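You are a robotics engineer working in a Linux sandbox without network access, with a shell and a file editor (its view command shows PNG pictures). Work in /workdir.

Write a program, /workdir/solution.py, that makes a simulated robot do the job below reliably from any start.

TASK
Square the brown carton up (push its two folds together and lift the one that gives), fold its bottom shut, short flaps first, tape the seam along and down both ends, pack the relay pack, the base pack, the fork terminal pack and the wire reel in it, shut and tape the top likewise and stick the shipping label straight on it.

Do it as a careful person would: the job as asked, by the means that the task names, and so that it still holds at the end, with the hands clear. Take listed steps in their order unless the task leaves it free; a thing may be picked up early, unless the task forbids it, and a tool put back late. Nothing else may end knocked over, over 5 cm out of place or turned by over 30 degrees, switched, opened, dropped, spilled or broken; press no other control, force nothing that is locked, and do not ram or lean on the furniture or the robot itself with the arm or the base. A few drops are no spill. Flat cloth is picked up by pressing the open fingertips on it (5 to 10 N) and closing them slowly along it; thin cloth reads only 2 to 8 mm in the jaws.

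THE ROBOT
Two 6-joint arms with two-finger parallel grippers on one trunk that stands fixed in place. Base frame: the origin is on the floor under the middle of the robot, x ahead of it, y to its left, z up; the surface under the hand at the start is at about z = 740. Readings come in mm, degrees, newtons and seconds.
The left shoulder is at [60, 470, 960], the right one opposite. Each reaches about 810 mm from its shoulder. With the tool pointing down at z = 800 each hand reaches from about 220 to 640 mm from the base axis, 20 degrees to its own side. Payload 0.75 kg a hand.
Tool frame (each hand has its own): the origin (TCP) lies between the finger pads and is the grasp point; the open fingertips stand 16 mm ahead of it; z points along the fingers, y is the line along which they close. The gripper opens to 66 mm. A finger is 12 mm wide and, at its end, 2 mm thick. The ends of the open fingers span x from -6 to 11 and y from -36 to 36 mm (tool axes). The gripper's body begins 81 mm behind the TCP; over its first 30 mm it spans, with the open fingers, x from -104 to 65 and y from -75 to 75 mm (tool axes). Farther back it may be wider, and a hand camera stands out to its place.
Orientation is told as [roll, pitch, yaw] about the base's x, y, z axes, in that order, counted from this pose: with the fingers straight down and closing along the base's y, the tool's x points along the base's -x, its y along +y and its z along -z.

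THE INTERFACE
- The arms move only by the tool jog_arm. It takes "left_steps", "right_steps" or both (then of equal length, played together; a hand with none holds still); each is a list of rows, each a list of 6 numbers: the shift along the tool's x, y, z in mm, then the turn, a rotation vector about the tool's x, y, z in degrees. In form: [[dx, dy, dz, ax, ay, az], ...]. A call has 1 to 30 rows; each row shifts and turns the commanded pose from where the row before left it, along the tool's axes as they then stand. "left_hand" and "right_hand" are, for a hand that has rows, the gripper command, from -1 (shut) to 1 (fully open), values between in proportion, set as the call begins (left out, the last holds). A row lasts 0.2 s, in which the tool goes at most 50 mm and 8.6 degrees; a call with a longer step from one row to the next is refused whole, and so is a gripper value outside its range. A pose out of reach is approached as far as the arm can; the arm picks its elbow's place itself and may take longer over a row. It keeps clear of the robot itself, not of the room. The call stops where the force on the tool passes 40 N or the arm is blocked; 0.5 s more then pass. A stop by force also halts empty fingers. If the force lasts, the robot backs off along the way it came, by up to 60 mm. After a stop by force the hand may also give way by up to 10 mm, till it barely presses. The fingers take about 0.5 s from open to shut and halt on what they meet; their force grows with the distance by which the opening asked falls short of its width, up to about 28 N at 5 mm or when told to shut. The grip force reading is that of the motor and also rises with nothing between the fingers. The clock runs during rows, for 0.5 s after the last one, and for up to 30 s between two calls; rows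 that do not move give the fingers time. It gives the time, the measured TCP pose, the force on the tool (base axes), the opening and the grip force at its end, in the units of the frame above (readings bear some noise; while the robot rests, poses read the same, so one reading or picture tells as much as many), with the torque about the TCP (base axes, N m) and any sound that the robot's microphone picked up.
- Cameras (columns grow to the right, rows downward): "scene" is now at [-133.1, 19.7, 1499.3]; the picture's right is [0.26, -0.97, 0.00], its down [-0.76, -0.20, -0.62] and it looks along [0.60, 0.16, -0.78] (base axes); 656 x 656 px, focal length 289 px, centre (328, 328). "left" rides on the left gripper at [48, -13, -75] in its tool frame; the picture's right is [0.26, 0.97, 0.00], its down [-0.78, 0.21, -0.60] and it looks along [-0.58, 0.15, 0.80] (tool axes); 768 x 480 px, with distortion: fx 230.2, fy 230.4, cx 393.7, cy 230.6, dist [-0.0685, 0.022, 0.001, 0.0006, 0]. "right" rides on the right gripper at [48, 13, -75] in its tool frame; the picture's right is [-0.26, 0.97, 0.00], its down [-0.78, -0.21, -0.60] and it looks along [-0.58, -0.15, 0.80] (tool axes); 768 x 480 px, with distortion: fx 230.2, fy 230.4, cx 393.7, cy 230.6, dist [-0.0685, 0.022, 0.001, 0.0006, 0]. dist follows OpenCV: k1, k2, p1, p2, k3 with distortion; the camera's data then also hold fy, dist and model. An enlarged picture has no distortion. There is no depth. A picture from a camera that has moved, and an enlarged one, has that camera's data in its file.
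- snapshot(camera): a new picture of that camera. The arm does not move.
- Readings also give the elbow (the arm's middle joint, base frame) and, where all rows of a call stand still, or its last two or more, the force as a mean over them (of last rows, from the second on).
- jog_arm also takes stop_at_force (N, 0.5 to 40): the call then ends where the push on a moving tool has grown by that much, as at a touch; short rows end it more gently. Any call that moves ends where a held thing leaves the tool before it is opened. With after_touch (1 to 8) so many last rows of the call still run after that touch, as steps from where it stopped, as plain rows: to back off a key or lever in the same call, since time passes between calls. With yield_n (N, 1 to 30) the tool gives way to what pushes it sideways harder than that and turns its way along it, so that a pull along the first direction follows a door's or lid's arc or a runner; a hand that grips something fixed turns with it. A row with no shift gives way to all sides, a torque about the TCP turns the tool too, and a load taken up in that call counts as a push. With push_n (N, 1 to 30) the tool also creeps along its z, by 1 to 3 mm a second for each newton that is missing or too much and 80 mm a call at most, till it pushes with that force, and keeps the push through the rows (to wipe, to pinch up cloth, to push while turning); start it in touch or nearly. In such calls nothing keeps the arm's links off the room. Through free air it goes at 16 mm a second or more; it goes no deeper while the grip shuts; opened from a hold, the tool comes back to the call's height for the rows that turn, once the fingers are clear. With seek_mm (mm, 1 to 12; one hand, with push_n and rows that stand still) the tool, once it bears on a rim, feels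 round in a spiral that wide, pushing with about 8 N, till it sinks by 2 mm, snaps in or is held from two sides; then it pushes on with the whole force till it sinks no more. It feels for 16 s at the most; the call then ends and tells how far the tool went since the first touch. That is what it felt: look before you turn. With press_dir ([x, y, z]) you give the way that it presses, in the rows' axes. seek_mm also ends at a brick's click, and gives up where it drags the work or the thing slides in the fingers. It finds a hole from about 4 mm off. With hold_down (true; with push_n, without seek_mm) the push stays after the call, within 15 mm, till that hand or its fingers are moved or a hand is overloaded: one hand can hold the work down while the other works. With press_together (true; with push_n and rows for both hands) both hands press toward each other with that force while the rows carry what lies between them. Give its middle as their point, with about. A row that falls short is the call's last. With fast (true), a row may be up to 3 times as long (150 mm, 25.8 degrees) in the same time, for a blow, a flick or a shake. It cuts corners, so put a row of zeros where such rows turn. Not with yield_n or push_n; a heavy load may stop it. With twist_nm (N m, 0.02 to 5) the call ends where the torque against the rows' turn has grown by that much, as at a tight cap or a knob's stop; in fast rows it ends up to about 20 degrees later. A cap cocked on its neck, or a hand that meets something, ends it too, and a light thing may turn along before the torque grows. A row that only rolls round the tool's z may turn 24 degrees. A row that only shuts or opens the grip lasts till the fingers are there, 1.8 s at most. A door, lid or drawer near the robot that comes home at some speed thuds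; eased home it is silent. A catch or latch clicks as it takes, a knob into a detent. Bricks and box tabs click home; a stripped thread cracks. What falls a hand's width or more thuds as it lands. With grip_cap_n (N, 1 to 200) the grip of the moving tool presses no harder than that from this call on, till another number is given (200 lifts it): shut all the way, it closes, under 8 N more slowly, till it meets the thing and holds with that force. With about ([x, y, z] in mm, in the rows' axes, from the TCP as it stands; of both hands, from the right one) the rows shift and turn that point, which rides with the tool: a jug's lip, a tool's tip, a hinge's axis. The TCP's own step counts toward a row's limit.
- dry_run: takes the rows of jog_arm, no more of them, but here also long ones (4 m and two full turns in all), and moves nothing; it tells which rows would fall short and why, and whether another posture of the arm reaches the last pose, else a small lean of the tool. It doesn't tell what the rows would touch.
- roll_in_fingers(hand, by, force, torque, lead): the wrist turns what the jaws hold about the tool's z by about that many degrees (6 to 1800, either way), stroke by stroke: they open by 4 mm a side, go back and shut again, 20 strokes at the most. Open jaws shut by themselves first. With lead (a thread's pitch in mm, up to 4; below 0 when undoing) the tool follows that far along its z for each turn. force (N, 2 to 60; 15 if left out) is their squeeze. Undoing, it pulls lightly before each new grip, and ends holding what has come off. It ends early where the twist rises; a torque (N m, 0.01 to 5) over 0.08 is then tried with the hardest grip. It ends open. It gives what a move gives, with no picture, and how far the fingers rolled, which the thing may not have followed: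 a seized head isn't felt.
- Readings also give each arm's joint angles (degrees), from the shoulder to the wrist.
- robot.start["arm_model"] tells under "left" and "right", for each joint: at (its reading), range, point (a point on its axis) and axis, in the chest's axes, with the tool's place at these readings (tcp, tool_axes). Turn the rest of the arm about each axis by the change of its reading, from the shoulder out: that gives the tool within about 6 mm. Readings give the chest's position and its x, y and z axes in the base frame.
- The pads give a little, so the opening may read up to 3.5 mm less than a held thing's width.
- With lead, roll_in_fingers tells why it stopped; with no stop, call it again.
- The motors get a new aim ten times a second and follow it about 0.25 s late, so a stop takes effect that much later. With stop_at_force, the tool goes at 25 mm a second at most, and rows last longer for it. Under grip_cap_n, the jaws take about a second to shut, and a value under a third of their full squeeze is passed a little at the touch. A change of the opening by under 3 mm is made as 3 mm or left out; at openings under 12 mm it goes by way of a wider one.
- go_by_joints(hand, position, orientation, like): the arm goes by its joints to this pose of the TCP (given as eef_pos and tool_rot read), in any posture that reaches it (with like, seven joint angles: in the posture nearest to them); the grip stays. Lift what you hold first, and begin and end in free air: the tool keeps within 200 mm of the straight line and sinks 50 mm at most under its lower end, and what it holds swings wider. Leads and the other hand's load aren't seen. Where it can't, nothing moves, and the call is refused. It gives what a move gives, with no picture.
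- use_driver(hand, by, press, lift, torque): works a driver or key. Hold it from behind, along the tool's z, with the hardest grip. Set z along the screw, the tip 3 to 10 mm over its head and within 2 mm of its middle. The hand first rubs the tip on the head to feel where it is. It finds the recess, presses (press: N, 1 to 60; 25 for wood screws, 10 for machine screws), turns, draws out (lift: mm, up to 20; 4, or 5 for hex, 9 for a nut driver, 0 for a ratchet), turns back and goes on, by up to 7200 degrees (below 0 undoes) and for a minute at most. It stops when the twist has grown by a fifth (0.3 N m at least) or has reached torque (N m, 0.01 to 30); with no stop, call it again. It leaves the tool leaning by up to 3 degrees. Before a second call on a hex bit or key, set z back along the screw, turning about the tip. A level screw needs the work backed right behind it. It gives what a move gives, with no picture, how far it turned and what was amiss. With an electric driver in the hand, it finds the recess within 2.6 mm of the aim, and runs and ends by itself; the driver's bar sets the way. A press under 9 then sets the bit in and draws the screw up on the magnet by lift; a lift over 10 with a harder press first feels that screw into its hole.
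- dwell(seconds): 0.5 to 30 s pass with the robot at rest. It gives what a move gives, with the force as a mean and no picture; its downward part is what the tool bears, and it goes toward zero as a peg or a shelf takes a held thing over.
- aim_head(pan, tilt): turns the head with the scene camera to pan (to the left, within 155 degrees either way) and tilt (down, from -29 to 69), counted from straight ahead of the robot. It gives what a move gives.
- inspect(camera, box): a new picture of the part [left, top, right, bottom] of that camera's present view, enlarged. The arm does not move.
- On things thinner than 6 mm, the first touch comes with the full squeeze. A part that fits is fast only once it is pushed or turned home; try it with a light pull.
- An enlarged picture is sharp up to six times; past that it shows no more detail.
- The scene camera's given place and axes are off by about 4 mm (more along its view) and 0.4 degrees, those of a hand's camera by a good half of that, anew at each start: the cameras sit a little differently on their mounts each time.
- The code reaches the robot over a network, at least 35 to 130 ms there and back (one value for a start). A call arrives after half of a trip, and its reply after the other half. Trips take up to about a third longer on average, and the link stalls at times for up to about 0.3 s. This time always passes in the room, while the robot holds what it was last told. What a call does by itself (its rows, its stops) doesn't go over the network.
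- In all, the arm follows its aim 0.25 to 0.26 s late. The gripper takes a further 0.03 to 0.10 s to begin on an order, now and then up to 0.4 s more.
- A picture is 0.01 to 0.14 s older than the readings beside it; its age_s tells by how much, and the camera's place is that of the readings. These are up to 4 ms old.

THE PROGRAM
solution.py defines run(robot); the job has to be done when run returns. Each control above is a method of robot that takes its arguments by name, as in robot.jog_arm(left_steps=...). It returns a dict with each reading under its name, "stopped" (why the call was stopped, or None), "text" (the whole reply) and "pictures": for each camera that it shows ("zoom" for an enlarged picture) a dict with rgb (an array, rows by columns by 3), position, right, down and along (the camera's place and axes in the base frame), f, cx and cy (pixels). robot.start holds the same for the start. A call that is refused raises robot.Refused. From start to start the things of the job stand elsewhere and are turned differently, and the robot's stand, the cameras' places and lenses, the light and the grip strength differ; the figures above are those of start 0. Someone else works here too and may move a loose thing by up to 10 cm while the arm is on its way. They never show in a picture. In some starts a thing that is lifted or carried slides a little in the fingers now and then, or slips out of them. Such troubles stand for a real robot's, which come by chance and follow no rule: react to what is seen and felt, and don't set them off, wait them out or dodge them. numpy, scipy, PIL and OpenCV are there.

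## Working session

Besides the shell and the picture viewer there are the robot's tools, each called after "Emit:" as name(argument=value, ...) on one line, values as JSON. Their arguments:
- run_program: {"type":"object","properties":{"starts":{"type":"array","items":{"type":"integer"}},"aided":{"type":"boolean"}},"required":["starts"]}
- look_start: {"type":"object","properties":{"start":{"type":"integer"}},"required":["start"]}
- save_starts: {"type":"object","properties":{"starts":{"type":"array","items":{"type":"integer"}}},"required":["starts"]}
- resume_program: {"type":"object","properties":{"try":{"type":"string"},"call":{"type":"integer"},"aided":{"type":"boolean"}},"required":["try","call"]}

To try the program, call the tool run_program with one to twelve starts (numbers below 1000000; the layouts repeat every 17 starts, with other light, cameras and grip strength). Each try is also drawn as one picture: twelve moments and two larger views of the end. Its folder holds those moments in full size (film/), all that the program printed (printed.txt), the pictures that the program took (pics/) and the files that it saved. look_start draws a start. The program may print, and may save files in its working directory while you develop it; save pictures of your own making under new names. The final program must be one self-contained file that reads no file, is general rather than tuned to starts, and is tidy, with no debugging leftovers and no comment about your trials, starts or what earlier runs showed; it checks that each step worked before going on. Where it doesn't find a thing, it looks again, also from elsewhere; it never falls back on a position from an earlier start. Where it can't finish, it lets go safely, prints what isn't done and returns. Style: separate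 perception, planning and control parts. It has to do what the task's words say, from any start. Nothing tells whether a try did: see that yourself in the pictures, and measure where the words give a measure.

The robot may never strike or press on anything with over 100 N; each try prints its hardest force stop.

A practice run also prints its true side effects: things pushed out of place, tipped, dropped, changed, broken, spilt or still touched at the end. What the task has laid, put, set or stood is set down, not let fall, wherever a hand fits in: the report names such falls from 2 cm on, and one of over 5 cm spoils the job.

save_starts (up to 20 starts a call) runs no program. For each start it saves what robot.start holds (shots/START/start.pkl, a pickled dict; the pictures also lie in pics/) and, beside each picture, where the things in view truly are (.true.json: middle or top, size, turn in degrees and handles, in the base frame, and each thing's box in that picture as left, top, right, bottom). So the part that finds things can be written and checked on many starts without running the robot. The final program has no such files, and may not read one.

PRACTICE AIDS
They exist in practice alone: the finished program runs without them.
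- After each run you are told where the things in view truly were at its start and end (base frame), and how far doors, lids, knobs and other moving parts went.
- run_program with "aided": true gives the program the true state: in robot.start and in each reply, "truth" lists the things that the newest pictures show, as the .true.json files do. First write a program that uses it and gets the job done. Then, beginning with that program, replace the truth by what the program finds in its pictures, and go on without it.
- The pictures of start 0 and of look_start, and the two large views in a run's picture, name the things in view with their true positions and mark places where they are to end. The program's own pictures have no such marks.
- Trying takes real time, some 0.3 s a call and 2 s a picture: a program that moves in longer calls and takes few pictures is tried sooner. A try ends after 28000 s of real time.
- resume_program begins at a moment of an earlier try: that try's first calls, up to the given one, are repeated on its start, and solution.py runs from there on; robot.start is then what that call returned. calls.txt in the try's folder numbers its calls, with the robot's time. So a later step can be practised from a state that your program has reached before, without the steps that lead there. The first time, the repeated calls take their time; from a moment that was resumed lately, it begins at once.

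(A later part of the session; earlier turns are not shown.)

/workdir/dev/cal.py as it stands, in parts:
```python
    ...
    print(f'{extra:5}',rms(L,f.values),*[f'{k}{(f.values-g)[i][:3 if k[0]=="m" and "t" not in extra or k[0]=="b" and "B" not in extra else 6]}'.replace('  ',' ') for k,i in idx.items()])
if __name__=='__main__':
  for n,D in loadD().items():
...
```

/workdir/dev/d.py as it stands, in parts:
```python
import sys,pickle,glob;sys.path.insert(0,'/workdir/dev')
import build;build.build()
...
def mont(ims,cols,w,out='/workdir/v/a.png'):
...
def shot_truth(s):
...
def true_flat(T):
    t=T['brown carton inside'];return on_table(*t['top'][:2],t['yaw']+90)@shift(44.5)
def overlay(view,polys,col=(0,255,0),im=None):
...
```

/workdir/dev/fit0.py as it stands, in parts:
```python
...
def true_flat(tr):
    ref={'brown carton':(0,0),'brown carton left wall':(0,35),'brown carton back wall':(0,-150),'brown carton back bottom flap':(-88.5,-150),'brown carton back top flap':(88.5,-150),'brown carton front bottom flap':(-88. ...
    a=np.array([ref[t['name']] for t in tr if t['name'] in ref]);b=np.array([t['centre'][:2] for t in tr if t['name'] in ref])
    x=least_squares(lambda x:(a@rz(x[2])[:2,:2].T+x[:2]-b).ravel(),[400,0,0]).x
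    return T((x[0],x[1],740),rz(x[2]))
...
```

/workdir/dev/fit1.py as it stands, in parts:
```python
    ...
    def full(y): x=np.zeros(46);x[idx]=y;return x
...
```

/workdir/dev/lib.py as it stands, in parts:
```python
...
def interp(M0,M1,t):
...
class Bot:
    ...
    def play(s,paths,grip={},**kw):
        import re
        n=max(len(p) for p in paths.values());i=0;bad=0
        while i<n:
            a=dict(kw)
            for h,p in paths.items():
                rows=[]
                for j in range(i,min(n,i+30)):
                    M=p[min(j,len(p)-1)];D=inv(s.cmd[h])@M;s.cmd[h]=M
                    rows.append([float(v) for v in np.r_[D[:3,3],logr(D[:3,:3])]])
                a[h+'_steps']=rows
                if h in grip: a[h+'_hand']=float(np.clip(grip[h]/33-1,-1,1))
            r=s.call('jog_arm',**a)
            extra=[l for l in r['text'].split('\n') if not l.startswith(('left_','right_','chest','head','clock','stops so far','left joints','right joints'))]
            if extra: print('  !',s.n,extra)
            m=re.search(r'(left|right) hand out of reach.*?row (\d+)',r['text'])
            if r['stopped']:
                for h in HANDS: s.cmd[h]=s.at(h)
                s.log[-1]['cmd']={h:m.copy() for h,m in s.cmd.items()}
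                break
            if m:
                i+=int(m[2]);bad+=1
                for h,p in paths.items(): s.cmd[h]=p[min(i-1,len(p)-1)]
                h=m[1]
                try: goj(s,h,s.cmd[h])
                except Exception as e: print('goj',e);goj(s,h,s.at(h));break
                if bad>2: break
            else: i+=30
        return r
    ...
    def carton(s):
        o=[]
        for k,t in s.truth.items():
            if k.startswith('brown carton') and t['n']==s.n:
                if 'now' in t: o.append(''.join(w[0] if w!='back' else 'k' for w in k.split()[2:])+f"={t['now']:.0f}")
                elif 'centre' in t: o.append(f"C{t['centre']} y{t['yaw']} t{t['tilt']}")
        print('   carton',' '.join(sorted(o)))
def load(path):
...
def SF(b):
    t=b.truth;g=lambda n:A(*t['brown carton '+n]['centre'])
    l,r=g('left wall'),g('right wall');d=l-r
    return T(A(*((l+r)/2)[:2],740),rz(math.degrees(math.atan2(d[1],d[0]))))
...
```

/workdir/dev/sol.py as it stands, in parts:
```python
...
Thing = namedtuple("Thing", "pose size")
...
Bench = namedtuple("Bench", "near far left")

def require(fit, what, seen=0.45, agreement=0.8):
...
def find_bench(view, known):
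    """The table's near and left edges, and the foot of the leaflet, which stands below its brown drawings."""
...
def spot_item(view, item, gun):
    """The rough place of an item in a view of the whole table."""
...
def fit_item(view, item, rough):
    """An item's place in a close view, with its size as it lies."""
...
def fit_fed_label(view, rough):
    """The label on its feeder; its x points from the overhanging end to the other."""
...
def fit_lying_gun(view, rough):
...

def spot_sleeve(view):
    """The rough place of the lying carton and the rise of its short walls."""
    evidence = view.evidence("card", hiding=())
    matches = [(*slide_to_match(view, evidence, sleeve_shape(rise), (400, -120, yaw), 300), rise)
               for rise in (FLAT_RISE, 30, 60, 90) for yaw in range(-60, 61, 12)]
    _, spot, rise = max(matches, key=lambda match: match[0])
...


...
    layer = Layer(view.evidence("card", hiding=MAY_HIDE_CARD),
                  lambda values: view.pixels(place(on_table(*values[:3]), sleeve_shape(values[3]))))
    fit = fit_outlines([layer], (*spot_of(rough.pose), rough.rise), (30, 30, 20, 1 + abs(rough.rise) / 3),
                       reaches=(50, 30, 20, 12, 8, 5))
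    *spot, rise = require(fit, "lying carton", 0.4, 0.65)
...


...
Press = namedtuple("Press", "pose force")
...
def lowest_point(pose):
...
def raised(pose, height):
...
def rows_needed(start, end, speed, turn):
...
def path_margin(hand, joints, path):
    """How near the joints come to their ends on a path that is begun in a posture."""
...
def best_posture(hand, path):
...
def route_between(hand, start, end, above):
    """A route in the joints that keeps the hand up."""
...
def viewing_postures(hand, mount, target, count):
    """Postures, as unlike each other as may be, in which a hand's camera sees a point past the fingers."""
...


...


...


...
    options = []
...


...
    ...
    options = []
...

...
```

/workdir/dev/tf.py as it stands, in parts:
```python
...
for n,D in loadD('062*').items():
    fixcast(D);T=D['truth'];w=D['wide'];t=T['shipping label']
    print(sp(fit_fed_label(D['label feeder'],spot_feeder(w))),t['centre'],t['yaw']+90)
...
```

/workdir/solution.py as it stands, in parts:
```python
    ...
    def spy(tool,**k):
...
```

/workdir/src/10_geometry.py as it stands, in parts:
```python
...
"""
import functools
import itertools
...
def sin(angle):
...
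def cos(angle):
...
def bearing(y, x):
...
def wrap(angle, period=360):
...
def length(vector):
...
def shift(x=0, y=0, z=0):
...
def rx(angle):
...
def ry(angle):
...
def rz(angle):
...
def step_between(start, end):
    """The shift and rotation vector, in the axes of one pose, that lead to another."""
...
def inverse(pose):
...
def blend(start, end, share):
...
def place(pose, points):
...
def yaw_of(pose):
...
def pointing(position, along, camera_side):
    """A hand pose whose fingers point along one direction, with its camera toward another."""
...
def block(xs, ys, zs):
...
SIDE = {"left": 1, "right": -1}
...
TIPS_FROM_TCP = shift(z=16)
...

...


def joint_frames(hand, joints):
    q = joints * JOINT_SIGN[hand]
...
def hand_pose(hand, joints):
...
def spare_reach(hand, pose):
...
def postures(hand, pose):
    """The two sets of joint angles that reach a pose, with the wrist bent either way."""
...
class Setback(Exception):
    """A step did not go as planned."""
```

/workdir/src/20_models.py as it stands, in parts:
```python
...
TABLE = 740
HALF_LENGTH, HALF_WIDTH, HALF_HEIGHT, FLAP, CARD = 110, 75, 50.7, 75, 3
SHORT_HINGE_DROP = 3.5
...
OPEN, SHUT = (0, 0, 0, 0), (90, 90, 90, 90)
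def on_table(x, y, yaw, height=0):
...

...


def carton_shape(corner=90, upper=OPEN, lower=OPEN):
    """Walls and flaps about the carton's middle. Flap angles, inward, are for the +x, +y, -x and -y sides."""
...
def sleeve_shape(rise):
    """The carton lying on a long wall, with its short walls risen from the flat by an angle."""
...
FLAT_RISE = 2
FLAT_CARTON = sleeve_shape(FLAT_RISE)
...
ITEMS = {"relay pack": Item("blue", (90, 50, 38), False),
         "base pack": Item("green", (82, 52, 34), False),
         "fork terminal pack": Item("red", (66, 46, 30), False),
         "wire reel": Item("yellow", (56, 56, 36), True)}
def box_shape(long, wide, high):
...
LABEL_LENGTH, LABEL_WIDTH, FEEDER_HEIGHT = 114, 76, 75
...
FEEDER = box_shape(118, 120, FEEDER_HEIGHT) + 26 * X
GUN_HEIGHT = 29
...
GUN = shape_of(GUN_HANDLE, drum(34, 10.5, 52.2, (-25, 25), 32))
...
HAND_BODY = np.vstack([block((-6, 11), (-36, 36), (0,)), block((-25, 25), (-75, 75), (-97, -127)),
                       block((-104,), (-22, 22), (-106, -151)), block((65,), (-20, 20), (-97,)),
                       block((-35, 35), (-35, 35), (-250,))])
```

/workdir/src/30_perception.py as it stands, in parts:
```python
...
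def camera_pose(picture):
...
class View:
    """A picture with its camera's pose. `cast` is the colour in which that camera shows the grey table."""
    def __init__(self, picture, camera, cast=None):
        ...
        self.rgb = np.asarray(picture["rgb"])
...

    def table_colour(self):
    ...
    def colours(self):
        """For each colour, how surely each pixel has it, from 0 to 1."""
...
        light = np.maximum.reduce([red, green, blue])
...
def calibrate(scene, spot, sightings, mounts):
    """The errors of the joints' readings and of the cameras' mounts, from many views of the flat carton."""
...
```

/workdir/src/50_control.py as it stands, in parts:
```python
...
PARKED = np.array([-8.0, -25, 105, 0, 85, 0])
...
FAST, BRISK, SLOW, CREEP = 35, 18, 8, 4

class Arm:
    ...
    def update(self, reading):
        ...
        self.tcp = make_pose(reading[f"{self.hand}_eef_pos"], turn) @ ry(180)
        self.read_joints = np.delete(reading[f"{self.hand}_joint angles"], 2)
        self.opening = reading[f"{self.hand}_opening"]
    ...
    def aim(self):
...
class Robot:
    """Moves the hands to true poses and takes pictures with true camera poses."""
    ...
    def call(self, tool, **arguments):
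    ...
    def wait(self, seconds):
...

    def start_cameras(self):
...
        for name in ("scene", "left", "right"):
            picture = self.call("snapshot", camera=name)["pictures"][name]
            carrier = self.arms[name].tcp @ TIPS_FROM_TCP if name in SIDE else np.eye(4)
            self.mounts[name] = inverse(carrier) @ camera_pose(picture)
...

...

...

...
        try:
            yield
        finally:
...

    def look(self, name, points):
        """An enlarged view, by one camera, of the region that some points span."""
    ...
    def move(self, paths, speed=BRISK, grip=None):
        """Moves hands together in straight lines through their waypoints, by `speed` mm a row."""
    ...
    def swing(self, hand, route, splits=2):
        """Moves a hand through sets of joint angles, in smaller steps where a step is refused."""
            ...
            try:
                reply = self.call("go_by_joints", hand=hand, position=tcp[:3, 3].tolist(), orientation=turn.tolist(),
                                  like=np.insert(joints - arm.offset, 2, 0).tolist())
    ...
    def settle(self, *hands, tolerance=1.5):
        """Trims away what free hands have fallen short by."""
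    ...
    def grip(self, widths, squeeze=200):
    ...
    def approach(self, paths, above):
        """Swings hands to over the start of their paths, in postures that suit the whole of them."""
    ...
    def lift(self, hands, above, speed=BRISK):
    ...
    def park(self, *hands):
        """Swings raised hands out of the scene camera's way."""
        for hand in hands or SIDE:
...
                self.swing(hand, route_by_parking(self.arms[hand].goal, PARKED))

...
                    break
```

```bash
cd /workdir && cat > src/42_room.py <<'E'
# ----------------------------------------------------------------------------------------------
# Planning: room on the table
# ----------------------------------------------------------------------------------------------

def fixtures(bench, label, gun):
    """Boxes around what has to stay where it is."""
    gun = gun @ shift(z=-GUN_HEIGHT)
    return [Thing(label @ shift(26), (118, 120, FEEDER_HEIGHT)), Thing(label, (LABEL_LENGTH, LABEL_WIDTH, FEEDER_HEIGHT)),
            Thing(gun @ shift(34, 10), (96, 104, 58)), Thing(gun @ shift(0, -33), (308, 58, 54)),
            Thing(on_table(bench.far + 50, 0, 0), (100, 900, 320)), Thing(on_table(22, 0, 0, 45), (300, 1200, 48))]


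def gaps(points, things):
    """The distance from each point to the nearest thing, below 0 inside one."""
    nearest = np.full(np.shape(points)[:-1], 1000.0)
    for pose, size in things:
        beyond = np.abs(place(inverse(pose), points) - size[2] / 2 * Z) - np.divide(size, 2)
        nearest = np.minimum(nearest, np.linalg.norm(np.maximum(beyond, 0), axis=-1) + np.minimum(beyond.max(-1), 0))
    return nearest


def lattice(*spans, spacing=22):
    return block(*(np.linspace(low, high, math.ceil(abs(high - low) / spacing) + 1) for low, high in spans))


def box_cloud(size):
    return lattice((-size[0] / 2, size[0] / 2), (-size[1] / 2, size[1] / 2), (0, size[2]))


@functools.cache
def hand_cloud(opening):
    fingers = [block((-6 - 0.18 * back, 11 + 0.14 * back), (-1, 1), (-back,)) * (1, opening / 2 + 3 + 0.4 * back, 1)
               for back in range(0, 97, 16)]
    return np.vstack([*fingers, lattice((-25, 25), (-75, 75), (-97, -97), spacing=50), HAND_BODY[4:],
                      block((-78, -52, 45), (-22, 22), (-103,))])


def poses_along(path, spacing=25):
    path = list(map(pose_of, path))
    return path[:1] + [blend(start, end, share) for start, end in itertools.pairwise(path)
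                       for share in np.linspace(0, 1, rows_needed(start, end, spacing, 15) + 1)[1:]]


def clearance(poses, cloud, things):
    return gaps(np.array([place(pose, cloud) for pose in poses]), things).min()


def item_hold(thing, spin, lean, tilt=0):
    """A hand's pose on an item, in the item's frame: leaned about the line of closing, and tilted across it."""
    height = max(thing.size[2] - 9, 24 + 33 * sin(abs(tilt)) / 2)
    return shift(z=height) @ rz(spin) @ rx(tilt) @ ry(180 + lean) @ TIPS_FROM_TCP


def way_in(pose):
    return [shift(z=15) @ pose @ shift(z=-45), pose @ shift(z=-30), pose]


def item_grasps(hand, thing, obstacles, leans=(0, -15, 15, -30, 30, -45, 45), tilts=(0, -10, 10, -20, 20)):
    """The ways for a hand to take an item, as (cost, spin, lean, tilt), the best first."""
    spins = range(0, 360, 30 if thing.size[0] == thing.size[1] else 180)
    options = []
    for spin, lean, tilt in itertools.product(spins, leans, tilts):
        pose = thing.pose @ item_hold(thing, spin, lean, tilt)
        if spare_reach(hand, shift(z=10) @ pose) > 0 and max(map(joint_margin, postures(hand, pose))) > 12:
            room = min(clearance(way_in(pose), hand_cloud(66), obstacles), lowest_point(pose) - TABLE + 6)
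            options.append((abs(lean) / 15 + abs(tilt) / 5 + max(0, 7 - room), spin, lean, tilt))
    return sorted(option for option in options if option[0] < 14)


def aside_merit(x, inner_edge):
    return np.minimum(inner_edge, 290) - 0.04 * x - 2 * np.maximum(0, x - 590)


def places_aside(thing, bench, obstacles):
    """Free places for an item, with room for the fingers, as (merit, pose), the farthest out of the way first."""
    cloud = np.vstack([box_cloud(thing.size), block((-12, 12), (-44, 44), (25,))])
    grid = block(np.arange(bench.near + 30, 600, 6), np.arange(bench.left - 34, -60, -3), (0,))
    options = []
    for yaw in (0, 90):
        half = np.abs(place(rz(yaw), np.divide(thing.size, 2)))
        spots = grid[(grid[:, 0] - half[0] > bench.near + 8) & (grid[:, 1] + half[1] < bench.left - 8)]
        spots = spots[gaps(spots[:, None] + place(on_table(0, 0, yaw), cloud), obstacles).min(1) > 12]
        options += [(aside_merit(x, y - half[1]) - yaw / 9 - y / 100, x, y, yaw) for x, y, _ in spots]
    return [(merit, on_table(*spot)) for merit, *spot in sorted(options, reverse=True)]


def carrying_way(thing, goal, obstacles):
    """The lowest way for an item to another place that clears what stands between."""
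    for height in (18, 58, 95):
        way = [shift(z=height) @ thing.pose, shift(z=height) @ goal]
        if clearance(poses_along(way), box_cloud(np.add(thing.size, (0, 30, 0))), obstacles) > 12:
            break
    return way + [shift(z=8) @ goal, goal]


def plan_setting_aside(thing, bench, others, fixed):
    """The hand, grasp and way that get an item further out of the carton's way, or None if it is well placed."""
    obstacles = others + fixed
    finger_room = [Thing(other.pose, (20, 76, 30)) for other in others]
    places = places_aside(thing, bench, obstacles + finger_room)
    needed = aside_merit(thing.pose[0, 3], place(thing.pose, box_cloud(thing.size))[:, 1].min()) + 16
    for hand in SIDE:
        plans = []
        for cost, spin, lean, tilt in item_grasps(hand, thing, obstacles)[:6]:
            grasp, hold = thing.pose @ item_hold(thing, spin, lean, tilt), item_hold(thing, spin % 360 // 180 * 180, lean)
            held = Thing(thing.pose @ rz(spin % 180), thing.size)
            goals = ((merit, goal @ rz(turn)) for merit, goal in places if merit > needed for turn in (0, 180))
            goals = (option for option in goals if spare_reach(hand, option[1] @ hold) > 5)
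            for merit, goal in itertools.islice(goals, 4):
                path = [pose @ hold for pose in carrying_way(held, goal, obstacles)]
                if path_margin(hand, best_posture(hand, [grasp, *path]), [grasp, *path]) > 10:
                    plans.append((merit - 5 * cost - length(step_between(grasp, path[-1])[3:]) / 60, grasp, path))
        if plans:
            return hand, *max(plans, key=lambda plan: plan[0])[1:]
    return None


def squaring_place(bench, obstacles):
    """Where the flat carton, the hands at its folds and its overbent walls have the most room."""
    cloud = np.vstack([lattice((-128, 128), (-262, 112), (8, 8)), lattice((-40, 40), (-310, 150), (8, 8)),
                       *(lattice((-125, 125), (y, y), ((y - 110) * 0.55,) * 2) for y in range(130, 250, 20))])
    spots = itertools.product(np.arange(max(310, bench.near + 70), 400, 10), range(-70, 31, 10))
    return on_table(*max(spots, key=lambda spot: min(25, clearance([on_table(*spot, 0)], cloud, obstacles))
                         - length(np.subtract(spot, (bench.near + 125, -10))) / 10), 0)


def dragging_way(start, goal, obstacles):
    """The flat carton's way to its place, by the detour that keeps it clearest of other things."""
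    cloud = lattice((-127, 127), (-261, 111), (8, 8))
    first, last = (np.r_[pose[:2, 3], yaw_of(pose)] for pose in (start, goal))
    ways = [[start, on_table(*(first + (last - first) * shares)), goal]
            for shares in itertools.product((0.5, 1, 0), (0.5, 0.2, 0.8), (0.5, 1, 0))]
    return max(ways, key=lambda way: sum(min(0, clearance([pose], cloud, obstacles) - 15) for pose in poses_along(way)))


E
cat > src/44_carton.py <<'E'
# ----------------------------------------------------------------------------------------------
# Planning: handling the carton
# ----------------------------------------------------------------------------------------------

def steps(first, last, most):
    return np.linspace(first, last, max(1, math.ceil(abs(last - first) / most)) + 1)


def from_side(hand, position, slope, camera_side=-Z):
    """A hand that points from its own side toward the other, and down by a slope."""
    return pointing(position, (0, -SIDE[hand] * cos(slope), -sin(slope)), camera_side)


def dragging_path(way):
    touch = from_side("right", (0, -75, 8), 75)
    return [way[0] @ shift(z=25) @ touch, *(Press(pose @ touch, -9 * Z) for pose in way), way[-1] @ shift(z=25) @ touch]


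def fold_point(rise, radius):
    """A point on the way of the fold that gives, in the lying carton's frame."""
    return np.array([0, -HALF_LENGTH - radius * cos(rise), CARD + radius * sin(rise)])


def closing_in_paths(sleeve):
    """Both hands come down beside the flat carton's folds and slide up to them."""
    stances = {"left": (HALF_LENGTH + 7, 55), "right": (-HALF_LENGTH - 2 * HALF_WIDTH - 6, 60)}
    return {hand: [sleeve @ from_side(hand, (0, y + SIDE[hand] * out, z), slope) for out, z in ((18, 45), (18, 8), (0, 4))]
            for hand, (y, slope) in stances.items()}


def lifting_paths(sleeve):
    """The hands push the folds together, and the right one lifts its fold."""
    push = sleeve[:3, 1]
    block_pose = closing_in_paths(sleeve)["left"][-1]
    forces = {rise: np.interp(rise, (0, 20, 70), (9, 8, 1)) for rise in (0, 0.1, *range(5, 66, 10))}
    return {"left": [Press(block_pose, -push * force - Z) for force in forces.values()],
            "right": [Press(sleeve @ from_side("right", fold_point(rise, 153), 60),
                            (push * cos(rise / 2) - Z * sin(rise / 2)) * force) for rise, force in forces.items()]}


def astride_fold(sleeve, rise, radius=143):
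    """The right hand with its fingers on either side of the lifted fold."""
    return sleeve @ from_side("right", fold_point(rise, radius), 15 + 0.4 * rise, -X)


E
cat > src/55_eyes.py <<'E'
class Eyes:
    """Takes the pictures in which things are found, and looks again from elsewhere where one is missed."""

    WHOLE_TABLE = block((200, 760), (-820, 520), (TABLE,))

    def __init__(self, robot):
        self.robot = robot

    def overview(self):
        return self.robot.look("scene", self.WHOLE_TABLE)

    def close_up(self, pose, shape, margin):
        points = place(pose, np.reshape(shape, (-1, 3)))
        return self.robot.look("scene", points[:, None] + block((-margin, margin), (-margin, margin), (0,)))

    def find(self, fit, spot, expected):
        """Fits a thing where it is expected, else where it is spotted, at last with the arms out of the way."""
        if expected is not None:
            with contextlib.suppress(Setback):
                return fit(expected)
        with contextlib.suppress(Setback):
            return fit(spot(self.overview()))
        with self.robot.head_turned():
            return fit(spot(self.overview()))

    def item(self, name, gun, expected=None):
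        item = ITEMS[name]
        return self.find(lambda pose: fit_item(self.close_up(pose, 20 * Z, 85), item, pose),
                         lambda view: spot_item(view, item, gun), expected)

    def fed_label(self, expected=None):
        return self.find(lambda pose: fit_fed_label(self.close_up(pose, FEEDER, 55), pose), spot_feeder, expected)

    def lying_gun(self, expected=None):
        return self.find(lambda pose: fit_lying_gun(self.close_up(pose, GUN, 50), pose), spot_gun, expected)

    def sleeve(self, expected=None):
        return self.find(lambda rough: fit_sleeve(self.close_up(rough.pose, sleeve_shape(rough.rise), 60), rough),
                         spot_sleeve, expected)


E
cat > src/60_job.py <<'E'
# ----------------------------------------------------------------------------------------------
# The job
# ----------------------------------------------------------------------------------------------

class Job:
    """Each step looks, returns True if its work is seen to be done, and otherwise makes one attempt at it."""

    def __init__(self, link):
        self.robot = Robot(link)
        self.eyes = Eyes(self.robot)
        self.bench = self.label = self.gun = self.sleeve = self.carton = None
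        self.items = {}
        self.overbend = 148

    def steps(self):
        return [("looking over the table", self.look_over_table, 3),
                ("making room for the carton", self.make_room, 14),
                ("drawing the carton to the middle", self.draw_carton_in, 6),
                ("squaring the carton up", self.square_up, 6)]

    def persist(self, step, attempts):
        reason = Setback("it did not come out right")
        for _ in range(attempts):
            try:
                if step():
                    return
            except Setback as setback:
                reason = setback
                self.back_off()
        raise reason

    def back_off(self):
        self.robot.let_go(TABLE + 290)

    @property
    def fixed(self):
        return fixtures(self.bench, self.label, self.gun)

    @property
    def obstacles(self):
        return self.fixed + list(self.items.values())

    def look_over_table(self):
        robot, eyes = self.robot, self.eyes
        robot.lift(SIDE, TABLE + 260)
        robot.park()
        robot.start_cameras()
        self.calibrate_on(eyes.sleeve().pose)
        self.sleeve, self.gun, self.label = eyes.sleeve(), eyes.lying_gun(), eyes.fed_label()
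        self.bench = find_bench(eyes.overview(), place(self.sleeve.pose, FLAT_CARTON))
        self.items = {name: eyes.item(name, self.gun) for name in ITEMS}
        return True

    def calibrate_on(self, flat):
        robot = self.robot
        region = place(flat, block((-190, 190), (-330, 180), (0,)))
        scene, sightings = robot.look("scene", region), []
        for hand, arm in robot.arms.items():
            for joints in viewing_postures(hand, robot.mounts[hand], region.mean(0), 7):
                robot.swing(hand, route_between(hand, arm.goal, joints, TABLE + 160))
                robot.wait(0.5)
                sightings.append((hand, arm.joints, robot.look(hand, region)))
            robot.park(hand)
        fit, mounts, offsets = calibrate(scene, (*flat[:2, 3], yaw_of(flat)), sightings, robot.mounts)
        require(fit, "flat carton", 0.55, 0.88)
        robot.adopt_calibration(mounts, offsets, sightings)

    def find_item(self, name):
        """Looks for an item and tells whether it is where it was thought to be."""
        before = self.items[name]
        self.items[name] = now = self.eyes.item(name, self.gun, before.pose)
        turn = 0 if ITEMS[name].is_round else wrap(yaw_of(now.pose) - yaw_of(before.pose), 180)
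        return length(now.pose[:3, 3] - before.pose[:3, 3]) < 3 and abs(turn) < 5

    def take_item(self, name, hand, grasp, onward, above):
        robot = self.robot
        way = way_in(grasp)
        robot.approach({hand: way + onward}, above)
        robot.move({hand: [raised(way[0], TABLE + 85)]}, FAST, {hand: 66})
        robot.settle(hand)
        if not self.find_item(name):
            raise Setback(f"the {name} was moved")
        robot.move({hand: way}, SLOW)
        robot.grip({hand: 0}, squeeze=9)
        if abs(robot.arms[hand].opening - self.items[name].size[1]) > 8:
            raise Setback(f"the {name} is not between the fingers")

    def make_room(self):
        robot = self.robot
        flat = Thing(self.sleeve.pose @ shift(y=-75), (254, 372, 12))
        for name in sorted(self.items, key=lambda name: -self.items[name].pose[1, 3]):
            others = [thing for other, thing in self.items.items() if other != name]
            if not plan_setting_aside(self.items[name], self.bench, others, self.fixed + [flat]):
                continue
            self.find_item(name)
            plan = plan_setting_aside(self.items[name], self.bench, others, self.fixed + [flat])
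            if plan:
                hand, grasp, path = plan
                robot.park(other_hand(hand))
                self.take_item(name, hand, grasp, path, TABLE + 120)
                robot.move({hand: path[:-2]})
                robot.move({hand: path[-2:]}, SLOW)
                robot.grip({hand: 66})
                robot.move({hand: [path[-1] @ shift(z=-35), raised(path[-1] @ shift(z=-45), TABLE + 130)]})
                self.items[name] = Thing(on_table(*path[-1][:2, 3], 0), self.items[name].size)
                self.find_item(name)
                return False
        robot.park()
        return all([self.find_item(name) for name in self.items])

    def draw_carton_in(self):
        robot = self.robot
        self.sleeve = self.eyes.sleeve(self.sleeve)
        goal = squaring_place(self.bench, self.obstacles)
        miss = step_between(goal, self.sleeve.pose)
        if length(miss[:3]) < 12 and abs(miss[5]) < 4:
            return True
        path = dragging_path(dragging_way(self.sleeve.pose, goal, self.obstacles))
        robot.approach({"right": path}, TABLE + 120)
        robot.move({"right": path[:1]}, grip={"right": 66})
        robot.move({"right": path}, SLOW)
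        robot.lift(["right"], TABLE + 150)
        self.sleeve = self.sleeve._replace(pose=goal)
        return False

    def square_up(self):
        robot = self.robot
        self.sleeve = sleeve = self.eyes.sleeve(self.sleeve)
        if sleeve.rise > 86:
            return True
        if sleeve.rise < 20:
            self.lift_fold(sleeve.pose)
            self.sleeve = sleeve = self.eyes.sleeve(Sleeve(sleeve.pose, 35))
            if sleeve.rise < 20:
                raise Setback("the fold did not come up")
        elif sleeve.rise < 70:
            path = {"left": closing_in_paths(sleeve.pose)["left"]}
            robot.approach(path, TABLE + 200)
            robot.move(path, SLOW, {"left": 40})
        else:
            self.overbend = min(168, self.overbend * 89 / sleeve.rise)
        self.bend_past_square(sleeve)
        return False

    def lift_fold(self, sleeve):
        robot = self.robot
        paths = closing_in_paths(sleeve)
        robot.approach(paths, TABLE + 120)
        robot.move({hand: path[:1] for hand, path in paths.items()}, grip={"left": 40, "right": 40})
        robot.move(paths, CREEP)
        robot.move(lifting_paths(sleeve), 6)
        robot.wait(4)
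        robot.move({"right": [shift(*sleeve[:3, 1] * -110) @ robot.arms["right"].aim]}, 10)

    def bend_past_square(self, sleeve):
        """Card springs back, so the walls are held well past upright until their creases have set."""
        robot = self.robot
        rising = [astride_fold(sleeve.pose, sleeve.rise, 195),
                  *(astride_fold(sleeve.pose, rise) for rise in steps(sleeve.rise, max(sleeve.rise, 75), 10))]
        bending = [astride_fold(sleeve.pose, rise) for rise in steps(max(sleeve.rise, 75), self.overbend, 10)]
        robot.lift(["right"], TABLE + 170)
        robot.approach({"right": rising + bending}, TABLE + 170)
        robot.move({"right": rising[:1]}, grip={"right": 26})
        robot.move({"right": rising}, SLOW)
        if robot.arms["left"].aim[2, 3] < TABLE + 100:
            robot.move({"left": [shift(0, 25, 60) @ robot.arms["left"].aim, shift(0, 140, 190) @ robot.arms["left"].aim]})
        robot.move({"right": bending}, 10)
        robot.wait(CREASE_SECONDS)
        robot.move({"right": [astride_fold(sleeve.pose, rise, 152) for rise in steps(self.overbend, 85, 10)]
                    + [astride_fold(sleeve.pose, 65, 240)]}, 12)
        self.sleeve = Sleeve(sleeve.pose, 90)


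E
cat > src/90_run.py <<'E'
def run(robot):
    job = Job(robot)
    remaining = job.steps()
    while remaining:
        name, step, attempts = remaining[0]
        try:
            job.persist(step, attempts)
        except Setback as setback:
            print(f"Stopped while {name}: {setback}. Not done: {', '.join(entry[0] for entry in remaining)}.")
            break
        remaining.pop(0)
    job.back_off()
E
python3 - <<'E'
p='src/35_finding.py';s=open(p).read()
s=s.replace('Bench = namedtuple','Sleeve = namedtuple("Sleeve", "pose rise")\nBench = namedtuple')
s=s.replace('def spot_sleeve(view, rises)','def spot_sleeve(view)').replace("for rise in rises for","for rise in (FLAT_RISE, 30, 60, 90) for").replace("    return on_table(*spot), rise","    return Sleeve(on_table(*spot), rise)")
s=s.replace('def fit_sleeve(view, rough, rise):','def fit_sleeve(view, rough):').replace("(*rough[:2, 3], yaw_of(rough), rise), (30, 30, 20, 1 + rise / 3)","(*spot_of(rough.pose), rough.rise), (30, 30, 20, 1 + abs(rough.rise) / 3)")
open(p,'w').write(s)
p='src/20_models.py';s=open(p).read()
s=s.replace('''def carton_shape(''','''def spot_of(pose):
    return np.array([*pose[:2, 3], yaw_of(pose)])


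def carton_shape(''').replace("SHORT_HINGE_DROP = 3.5","SHORT_HINGE_DROP = 3.5\nCREASE_SECONDS = 18")
open(p,'w').write(s)
p='src/10_geometry.py';s=open(p).read()
s=s.replace('''def joint_frames(''','''def other_hand(hand):
    return "right" if hand == "left" else "left"


def joint_frames(''')
open(p,'w').write(s)
p='src/30_perception.py';s=open(p).read()
s=s.replace("self.cast = self.table_colour() if cast is None else cast","self.cast = cast").replace('''        red, green, blue = np.moveaxis(np.float32((cv2.GaussianBlur(self.rgb, (0, 0), 0.8) + 3.0) / self.cast), -1, 0)''','''        cast = self.table_colour() if self.cast is None else self.cast
        red, green, blue = np.moveaxis(np.float32((cv2.GaussianBlur(self.rgb, (0, 0), 0.8) + 3.0) / cast), -1, 0)''')
open(p,'w').write(s)
p='src/50_control.py';s=open(p).read()
a=s.index('    def start_cameras');b=s.index('    def look(')
s=s[:a]+'''    def start_cameras(self):
        self.call("aim_head", pan=HEAD_PAN, tilt=HEAD_TILT)
        for name in ("scene", "left", "right"):
            picture = self.call("snapshot", camera=name)["pictures"][name]
            carrier = self.arms[name].tcp @ TIPS_FROM_TCP if name in SIDE else np.eye(4)
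            self.mounts[name] = inverse(carrier) @ camera_pose(picture)
            self.lenses[name] = View(picture, camera_pose(picture))
        self.lenses["scene"].cast = self.lenses["scene"].table_colour()

    def adopt_calibration(self, mounts, offsets, sightings):
        self.mounts = mounts
        for hand, arm in self.arms.items():
            arm.offset, arm.goal = arm.offset + offsets[hand], arm.goal + offsets[hand]
            self.lenses[hand].cast = np.median([view.table_colour() for name, _, view in sightings if name == hand], 0)

    def aim_head(self, pan, tilt):
        lens = self.lenses["scene"]
        correction = inverse(lens.camera) @ self.mounts["scene"]
        self.call("aim_head", pan=pan, tilt=tilt)
        lens.camera = camera_pose(self.call("snapshot", camera="scene")["pictures"]["scene"])
        self.mounts["scene"] = lens.camera @ correction

    @contextlib.contextmanager
    def head_turned(self):
        self.aim_head(HEAD_PAN + 10, HEAD_TILT + 10)
        try:
            yield
        finally:
            self.aim_head(HEAD_PAN, HEAD_TILT)

'''+s[b:]
s=s.replace("FAST, BRISK","HEAD_PAN, HEAD_TILT = -8, 54\nFAST, BRISK")
s=s.replace('''            if length(self.arms[hand].goal - PARKED) > 0.1:''','''            if length(self.arms[hand].goal - PARKED) > 12:''')
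s=s.rstrip()+'''

    def let_go(self, above):
        """Opens the hands, draws them back and up, and parks them, as far as each of these can be done."""
        for hand, arm in self.arms.items():
            for back, up in ((25, 10), (0, 30), (50, 0)):
                with contextlib.suppress(Setback):
                    if lowest_point(arm.aim) < above:
                        self.grip({hand: min(66, arm.opening + 20)})
                        clear = shift(z=up) @ arm.aim @ shift(z=-back)
                        self.move({hand: [clear, raised(clear, above)]})
                    self.park(hand)
                    break


'''
open(p,'w').write(s)
E
cat > dev/h.py <<'E'
"""dev harness: go(robot, until, resume=(run,stage))"""
import sys,pickle,time,glob,traceback,os;sys.path.insert(0,'/workdir/dev')
import sol
from sol import *
from PIL import Image
np.set_printoptions(precision=1,suppress=True,linewidth=200)
class Spy:
    def __init__(s,robot,n=0):
        s.robot=robot;s.start=robot.start;s.Refused=robot.Refused;s.n=n;s.truth={};s.log=open('log.txt','w');s.job=None;s.clock=0
    def note(s,*a): print(*a,file=s.log,flush=True)
    def where(s):
        f=sys._getframe();o=[]
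        while f:
            if isinstance(f.f_locals.get('self'),Job) and f.f_code.co_name!='persist': o.append(f'{f.f_code.co_name}:{f.f_lineno}')
            f=f.f_back
        return o[0] if o else ''
    def carton(s,all=False):
        o=[]
        for k,t in s.truth.items():
            if k.startswith('brown carton') and (all or t['n']==s.n):
                if 'now' in t:
                    if abs(t['now'])>.9 and 'right wall' not in k and 'back wall' not in k: o.append(''.join(w[0] if w!='back' else 'k' for w in k.split()[2:4])+f"={t['now']:.0f}")
                    elif 'back wall' in k: o.append(f"kw={180-t['now']:.0f}")
                elif 'centre' in t: o.append(f"C{np.int32(t['centre'])} y{t['yaw']:.0f} t{t['tilt']}")
        return ' '.join(sorted(o))
    def __getattr__(s,name):
        def f(**k):
            try: r=getattr(s.robot,name)(**k)
            except s.Refused as e: s.note('REFUSED',name,s.where(),str(e)[:200]);raise
            s.n+=1;s.clock=r.get('clock',s.clock)
            for t in r.get('truth') or []: s.truth[t['name']]=dict(t,n=s.n)
            ex=[l[:200] for l in r['text'].split('\n') if not l.startswith(('left_','right_','chest','head p','clock','stops so far','left joints','right joints'))]
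            o=''
            if name=='jog_arm' and s.job:
                for h in SIDE:
                    if h+'_steps' in k:
                        P=hand_pose(h,np.delete(r[h+'_joint angles'],2)+s.job.robot.arms[h].offset);o+=f" {h[0]}{np.int32(np.round(P[:3,3]-TABLE*Z))} o{r[h+'_opening']:.0f}"
            if name=='inspect': ex=[]
            if name!='go_by_joints' or ex: s.note(s.n,f't{s.clock:.0f}',name[:4],s.where(),o,s.carton() if name!='inspect' else '',*ex)
            return r
        return f
def patch(spy):
    look=Robot.look
    def mylook(self,name,points):
        v=look(self,name,points);os.makedirs('v',exist_ok=True);Image.fromarray(v.rgb).save(f'v/{spy.n:04d}.png')
        pickle.dump((dict(f=v.focal,cx=v.centre[0]+.5,cy=v.centre[1]+.5),v.camera,v.cast,dict(spy.truth),{h:a.joints for h,a in self.arms.items()}),open(f'v/{spy.n:04d}.pkl','wb'));return v
    Robot.look=mylook
    req=sol.require
    def myreq(fit,what,*a,**k): spy.note('   fit',what,fit.values if len(fit.values)<14 else fit.values[21:],f'{fit.seen:.2f} {fit.agreement:.2f}');return req(fit,what,*a,**k)
    sol.require=myreq
def save(job,spy,tag):
    job.robot.link=None
    for v in job.robot.lenses.values(): v.__dict__.pop('colours',None)
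    pickle.dump((job,spy.n,spy.truth,tag),open(f'ck_{spy.n}.pkl','wb'));job.robot.link=spy;spy.note('== checkpoint',spy.n,tag)
def begin(robot,resume=None):
    if resume:
        job,n,truth,tag=pickle.load(open(glob.glob(f'/workdir/runs/{resume[0]}*/ck_{resume[1]}.pkl')[0],'rb'));spy=Spy(robot,n);spy.truth=truth;job.robot.link=spy
        class L: start=pickle.load(open('/workdir/shots/0/start.pkl','rb'))
        for k,v in Job(L).__dict__.items(): job.__dict__.setdefault(k,v)
    else: spy=Spy(robot);job=Job(spy);tag=0
    spy.job=job;patch(spy);return job,spy,tag
class Halt(Exception): pass
def go(robot,until=99,resume=None,setbacks=99,prep=None,attempts=None):
    t0=time.time();job,spy,first=begin(robot,resume);left=[setbacks];marks=[]
    if prep: prep(job,spy)
    try:
        for i,(name,step,n) in enumerate(job.steps()):
            if not first<=i<=until: continue
            marks.append(f'{i}:')
            def wrapped():
                save(job,spy,i);marks[-1]+=f'{spy.n},'
                try: return step()
                except Setback as e:
                    tb=[f'{f.name}:{f.lineno}' for f in traceback.extract_tb(e.__traceback__)[1:4]]
                    print('setback',spy.n,e,*tb);spy.note('SETBACK',e);left[0]-=1
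                    if left[0]<0: raise Halt
                    raise
            job.persist(wrapped,attempts or n);save(job,spy,i+1)
        if until==99: job.back_off()
        print('DONE')
    except (Halt,Setback) as e: print('GAVE UP',name,e)
    finally: print(*marks,'end',spy.n,f'{time.time()-t0:.0f}s')
    return job,spy
E
cat > dev/ts.py <<'E'
from d import *
import time
LEFT=[464,412,324,424,322,382,368,430,280,418,482,384,314,378,266,368,378];NEAR=[218,216,266,260,264,220,264,228,270,218,266,224,216,262,216,220,218];FAR=[656,677,716,625,695,686,680,705,724,651,708,652,615,713,665,675,704]
GUNS=[(467,-494,10),(471,-504,13),(479,-616,10),(538,-515,-8),(570,-647,-1),(421,-598,15),(546,-604,-15),(450,-508,-15),(510,-655,13),(425,-548,25),(478,-420,0),(528,-594,15),(449,-653,-15),(470,-546,15),(466,-709,25),(422,-566,15),(417,-542,18)]
def layout(s):
    T=shot_truth(s);l=T['shipping label'];label=on_table(*l['centre'][:2],l['yaw']+90);b=Bench(NEAR[s],FAR[s],LEFT[s]);gun=on_table(*GUNS[s],29)
    return b,label,gun,true_flat(T),{n:Thing(on_table(*T[n]['centre'][:2],0 if i.is_round else T[n]['yaw']+90),i.size) for n,i in ITEMS.items()}
def canvas(b):
    im=np.full((260,560,3),255,np.uint8);draw(im,Thing(on_table(b.near+300,b.left-600,0),(600,1200,0)),(225,225,225));return im
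def draw(im,t,c,fill=True):
    P=place(t.pose,box_shape(*t.size)[0]);h=cv2.convexHull(np.int32(np.c_[(520-P[:,1])*.42,(780-P[:,0])*.42]))
    cv2.fillConvexPoly(im,h,c) if fill else cv2.polylines(im,[h],True,c)
COL=dict(blue=(0,0,255),green=(0,150,0),red=(220,0,0),yellow=(220,200,0))
if __name__=='__main__':
  ims=[];out={}
  for s in range(17):
    b,label,gun,flat,items=layout(s);F=fixtures(b,label,gun);fl=Thing(flat@shift(y=-75),(254,372,12));t0=time.time();log=[]
    im=canvas(b)
    for t in F: draw(im,t,(90,90,90))
    for n,t in items.items(): draw(im,t,COL[ITEMS[n].colour],False)
    for it in range(12):
        for n in sorted(items,key=lambda n:-items[n].pose[1,3]):
            p=plan_setting_aside(items[n],b,[t for o,t in items.items() if o!=n],F+[fl])
            if p:
                h,g,path=p;e=path[-1]@shift(z=-16);items[n]=Thing(on_table(*e[:2,3],0 if ITEMS[n].is_round else bearing(e[1,1],e[0,1])+90),items[n].size);log.append(f'{n[:4]}/{h[0]}{np.degrees(np.arccos(-g[2,2])):.0f}');break
        else: break
    O=F+list(items.values());G=squaring_place(b,O);w=dragging_way(flat,G,O);out[s]=items
    print(s,*log,spot_of(G)[:2],round(clearance(poses_along(w),lattice((-127,127),(-261,111),(8,8)),O)),f'{time.time()-t0:.0f}s')
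    for n,t in items.items(): draw(im,t,COL[ITEMS[n].colour])
    for P in w: draw(im,Thing(P@shift(y=-75),fl.size),(160,110,60),False)
    cv2.putText(im,str(s),(5,20),0,.6,(0,0,0));ims.append(im)
  mont(ims,4,450);pickle.dump(out,open('/workdir/dev/staged.pkl','wb'))
E
cd dev && python3 ts.py
```

```text
Traceback (most recent call last):
  File "/workdir/dev/ts.py", line 1, in <module>
    from d import *
  File "/workdir/dev/d.py", line 3, in <module>
    from sol import *
  File "/workdir/dev/sol.py", line 968, in <module>
    class Robot:
  File "/workdir/dev/sol.py", line 1009, in Robot
    @contextlib.contextmanager
     ^^^^^^^^^^
NameError: name 'contextlib' is not defined. Did you forget to import 'contextlib'?
```

View /workdir/v/a.png

```text
The path /workdir/v/a.png does not exist. Please provide a valid path.
```

```bash
cd /workdir && grep -q '^import contextlib' src/10_geometry.py || sed -i 's/^import functools/import contextlib\nimport functools/' src/10_geometry.py; cd dev && timeout 550 python3 ts.py
```

```text
0 wire/l0 fork/l0 rela/l0 [340. -10.] 47 16s
1 wire/l0 base/l0 fork/l20 rela/l0 [320. -20.] 16 16s
2 fork/l0 wire/l0 base/l0 rela/l15 [366. -10.] 30 11s
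3 wire/l0 base/l0 rela/l0 fork/l30 [380. -10.] 44 15s
4 wire/l0 base/l0 [384. -10.] -8 6s
5 fork/l0 wire/l15 base/l0 rela/l0 [320. -10.] 21 14s
6 base/l0 fork/l15 rela/l0 wire/l45 [374. -10.] 18 13s
7 base/l0 wire/l0 rela/l0 fork/l10 [350. -10.] 26 16s
8 wire/l0 base/l0 rela/l25 [390. -10.] -8 8s
9 base/l0 rela/l0 fork/l0 [340. -10.] 33 12s
10 base/l0 fork/l0 rela/l0 [356. -10.] 66 14s
11 base/l15 rela/l0 fork/l0 wire/l20 [310. -20.] 21 15s
12 wire/l0 base/l0 fork/l25 rela/l10 [320. -10.] 16 13s
13 rela/l0 fork/l15 wire/l15 base/l0 [362. -10.] 26 13s
14 base/l0 wire/l15 fork/l10 rela/l25 [340. -30.] 41 11s
15 wire/l0 base/l0 rela/l0 fork/l15 [320. -10.] 22 15s
16 base/l0 wire/l15 rela/l0 fork/l25 [310. -10.] 14 15s
```

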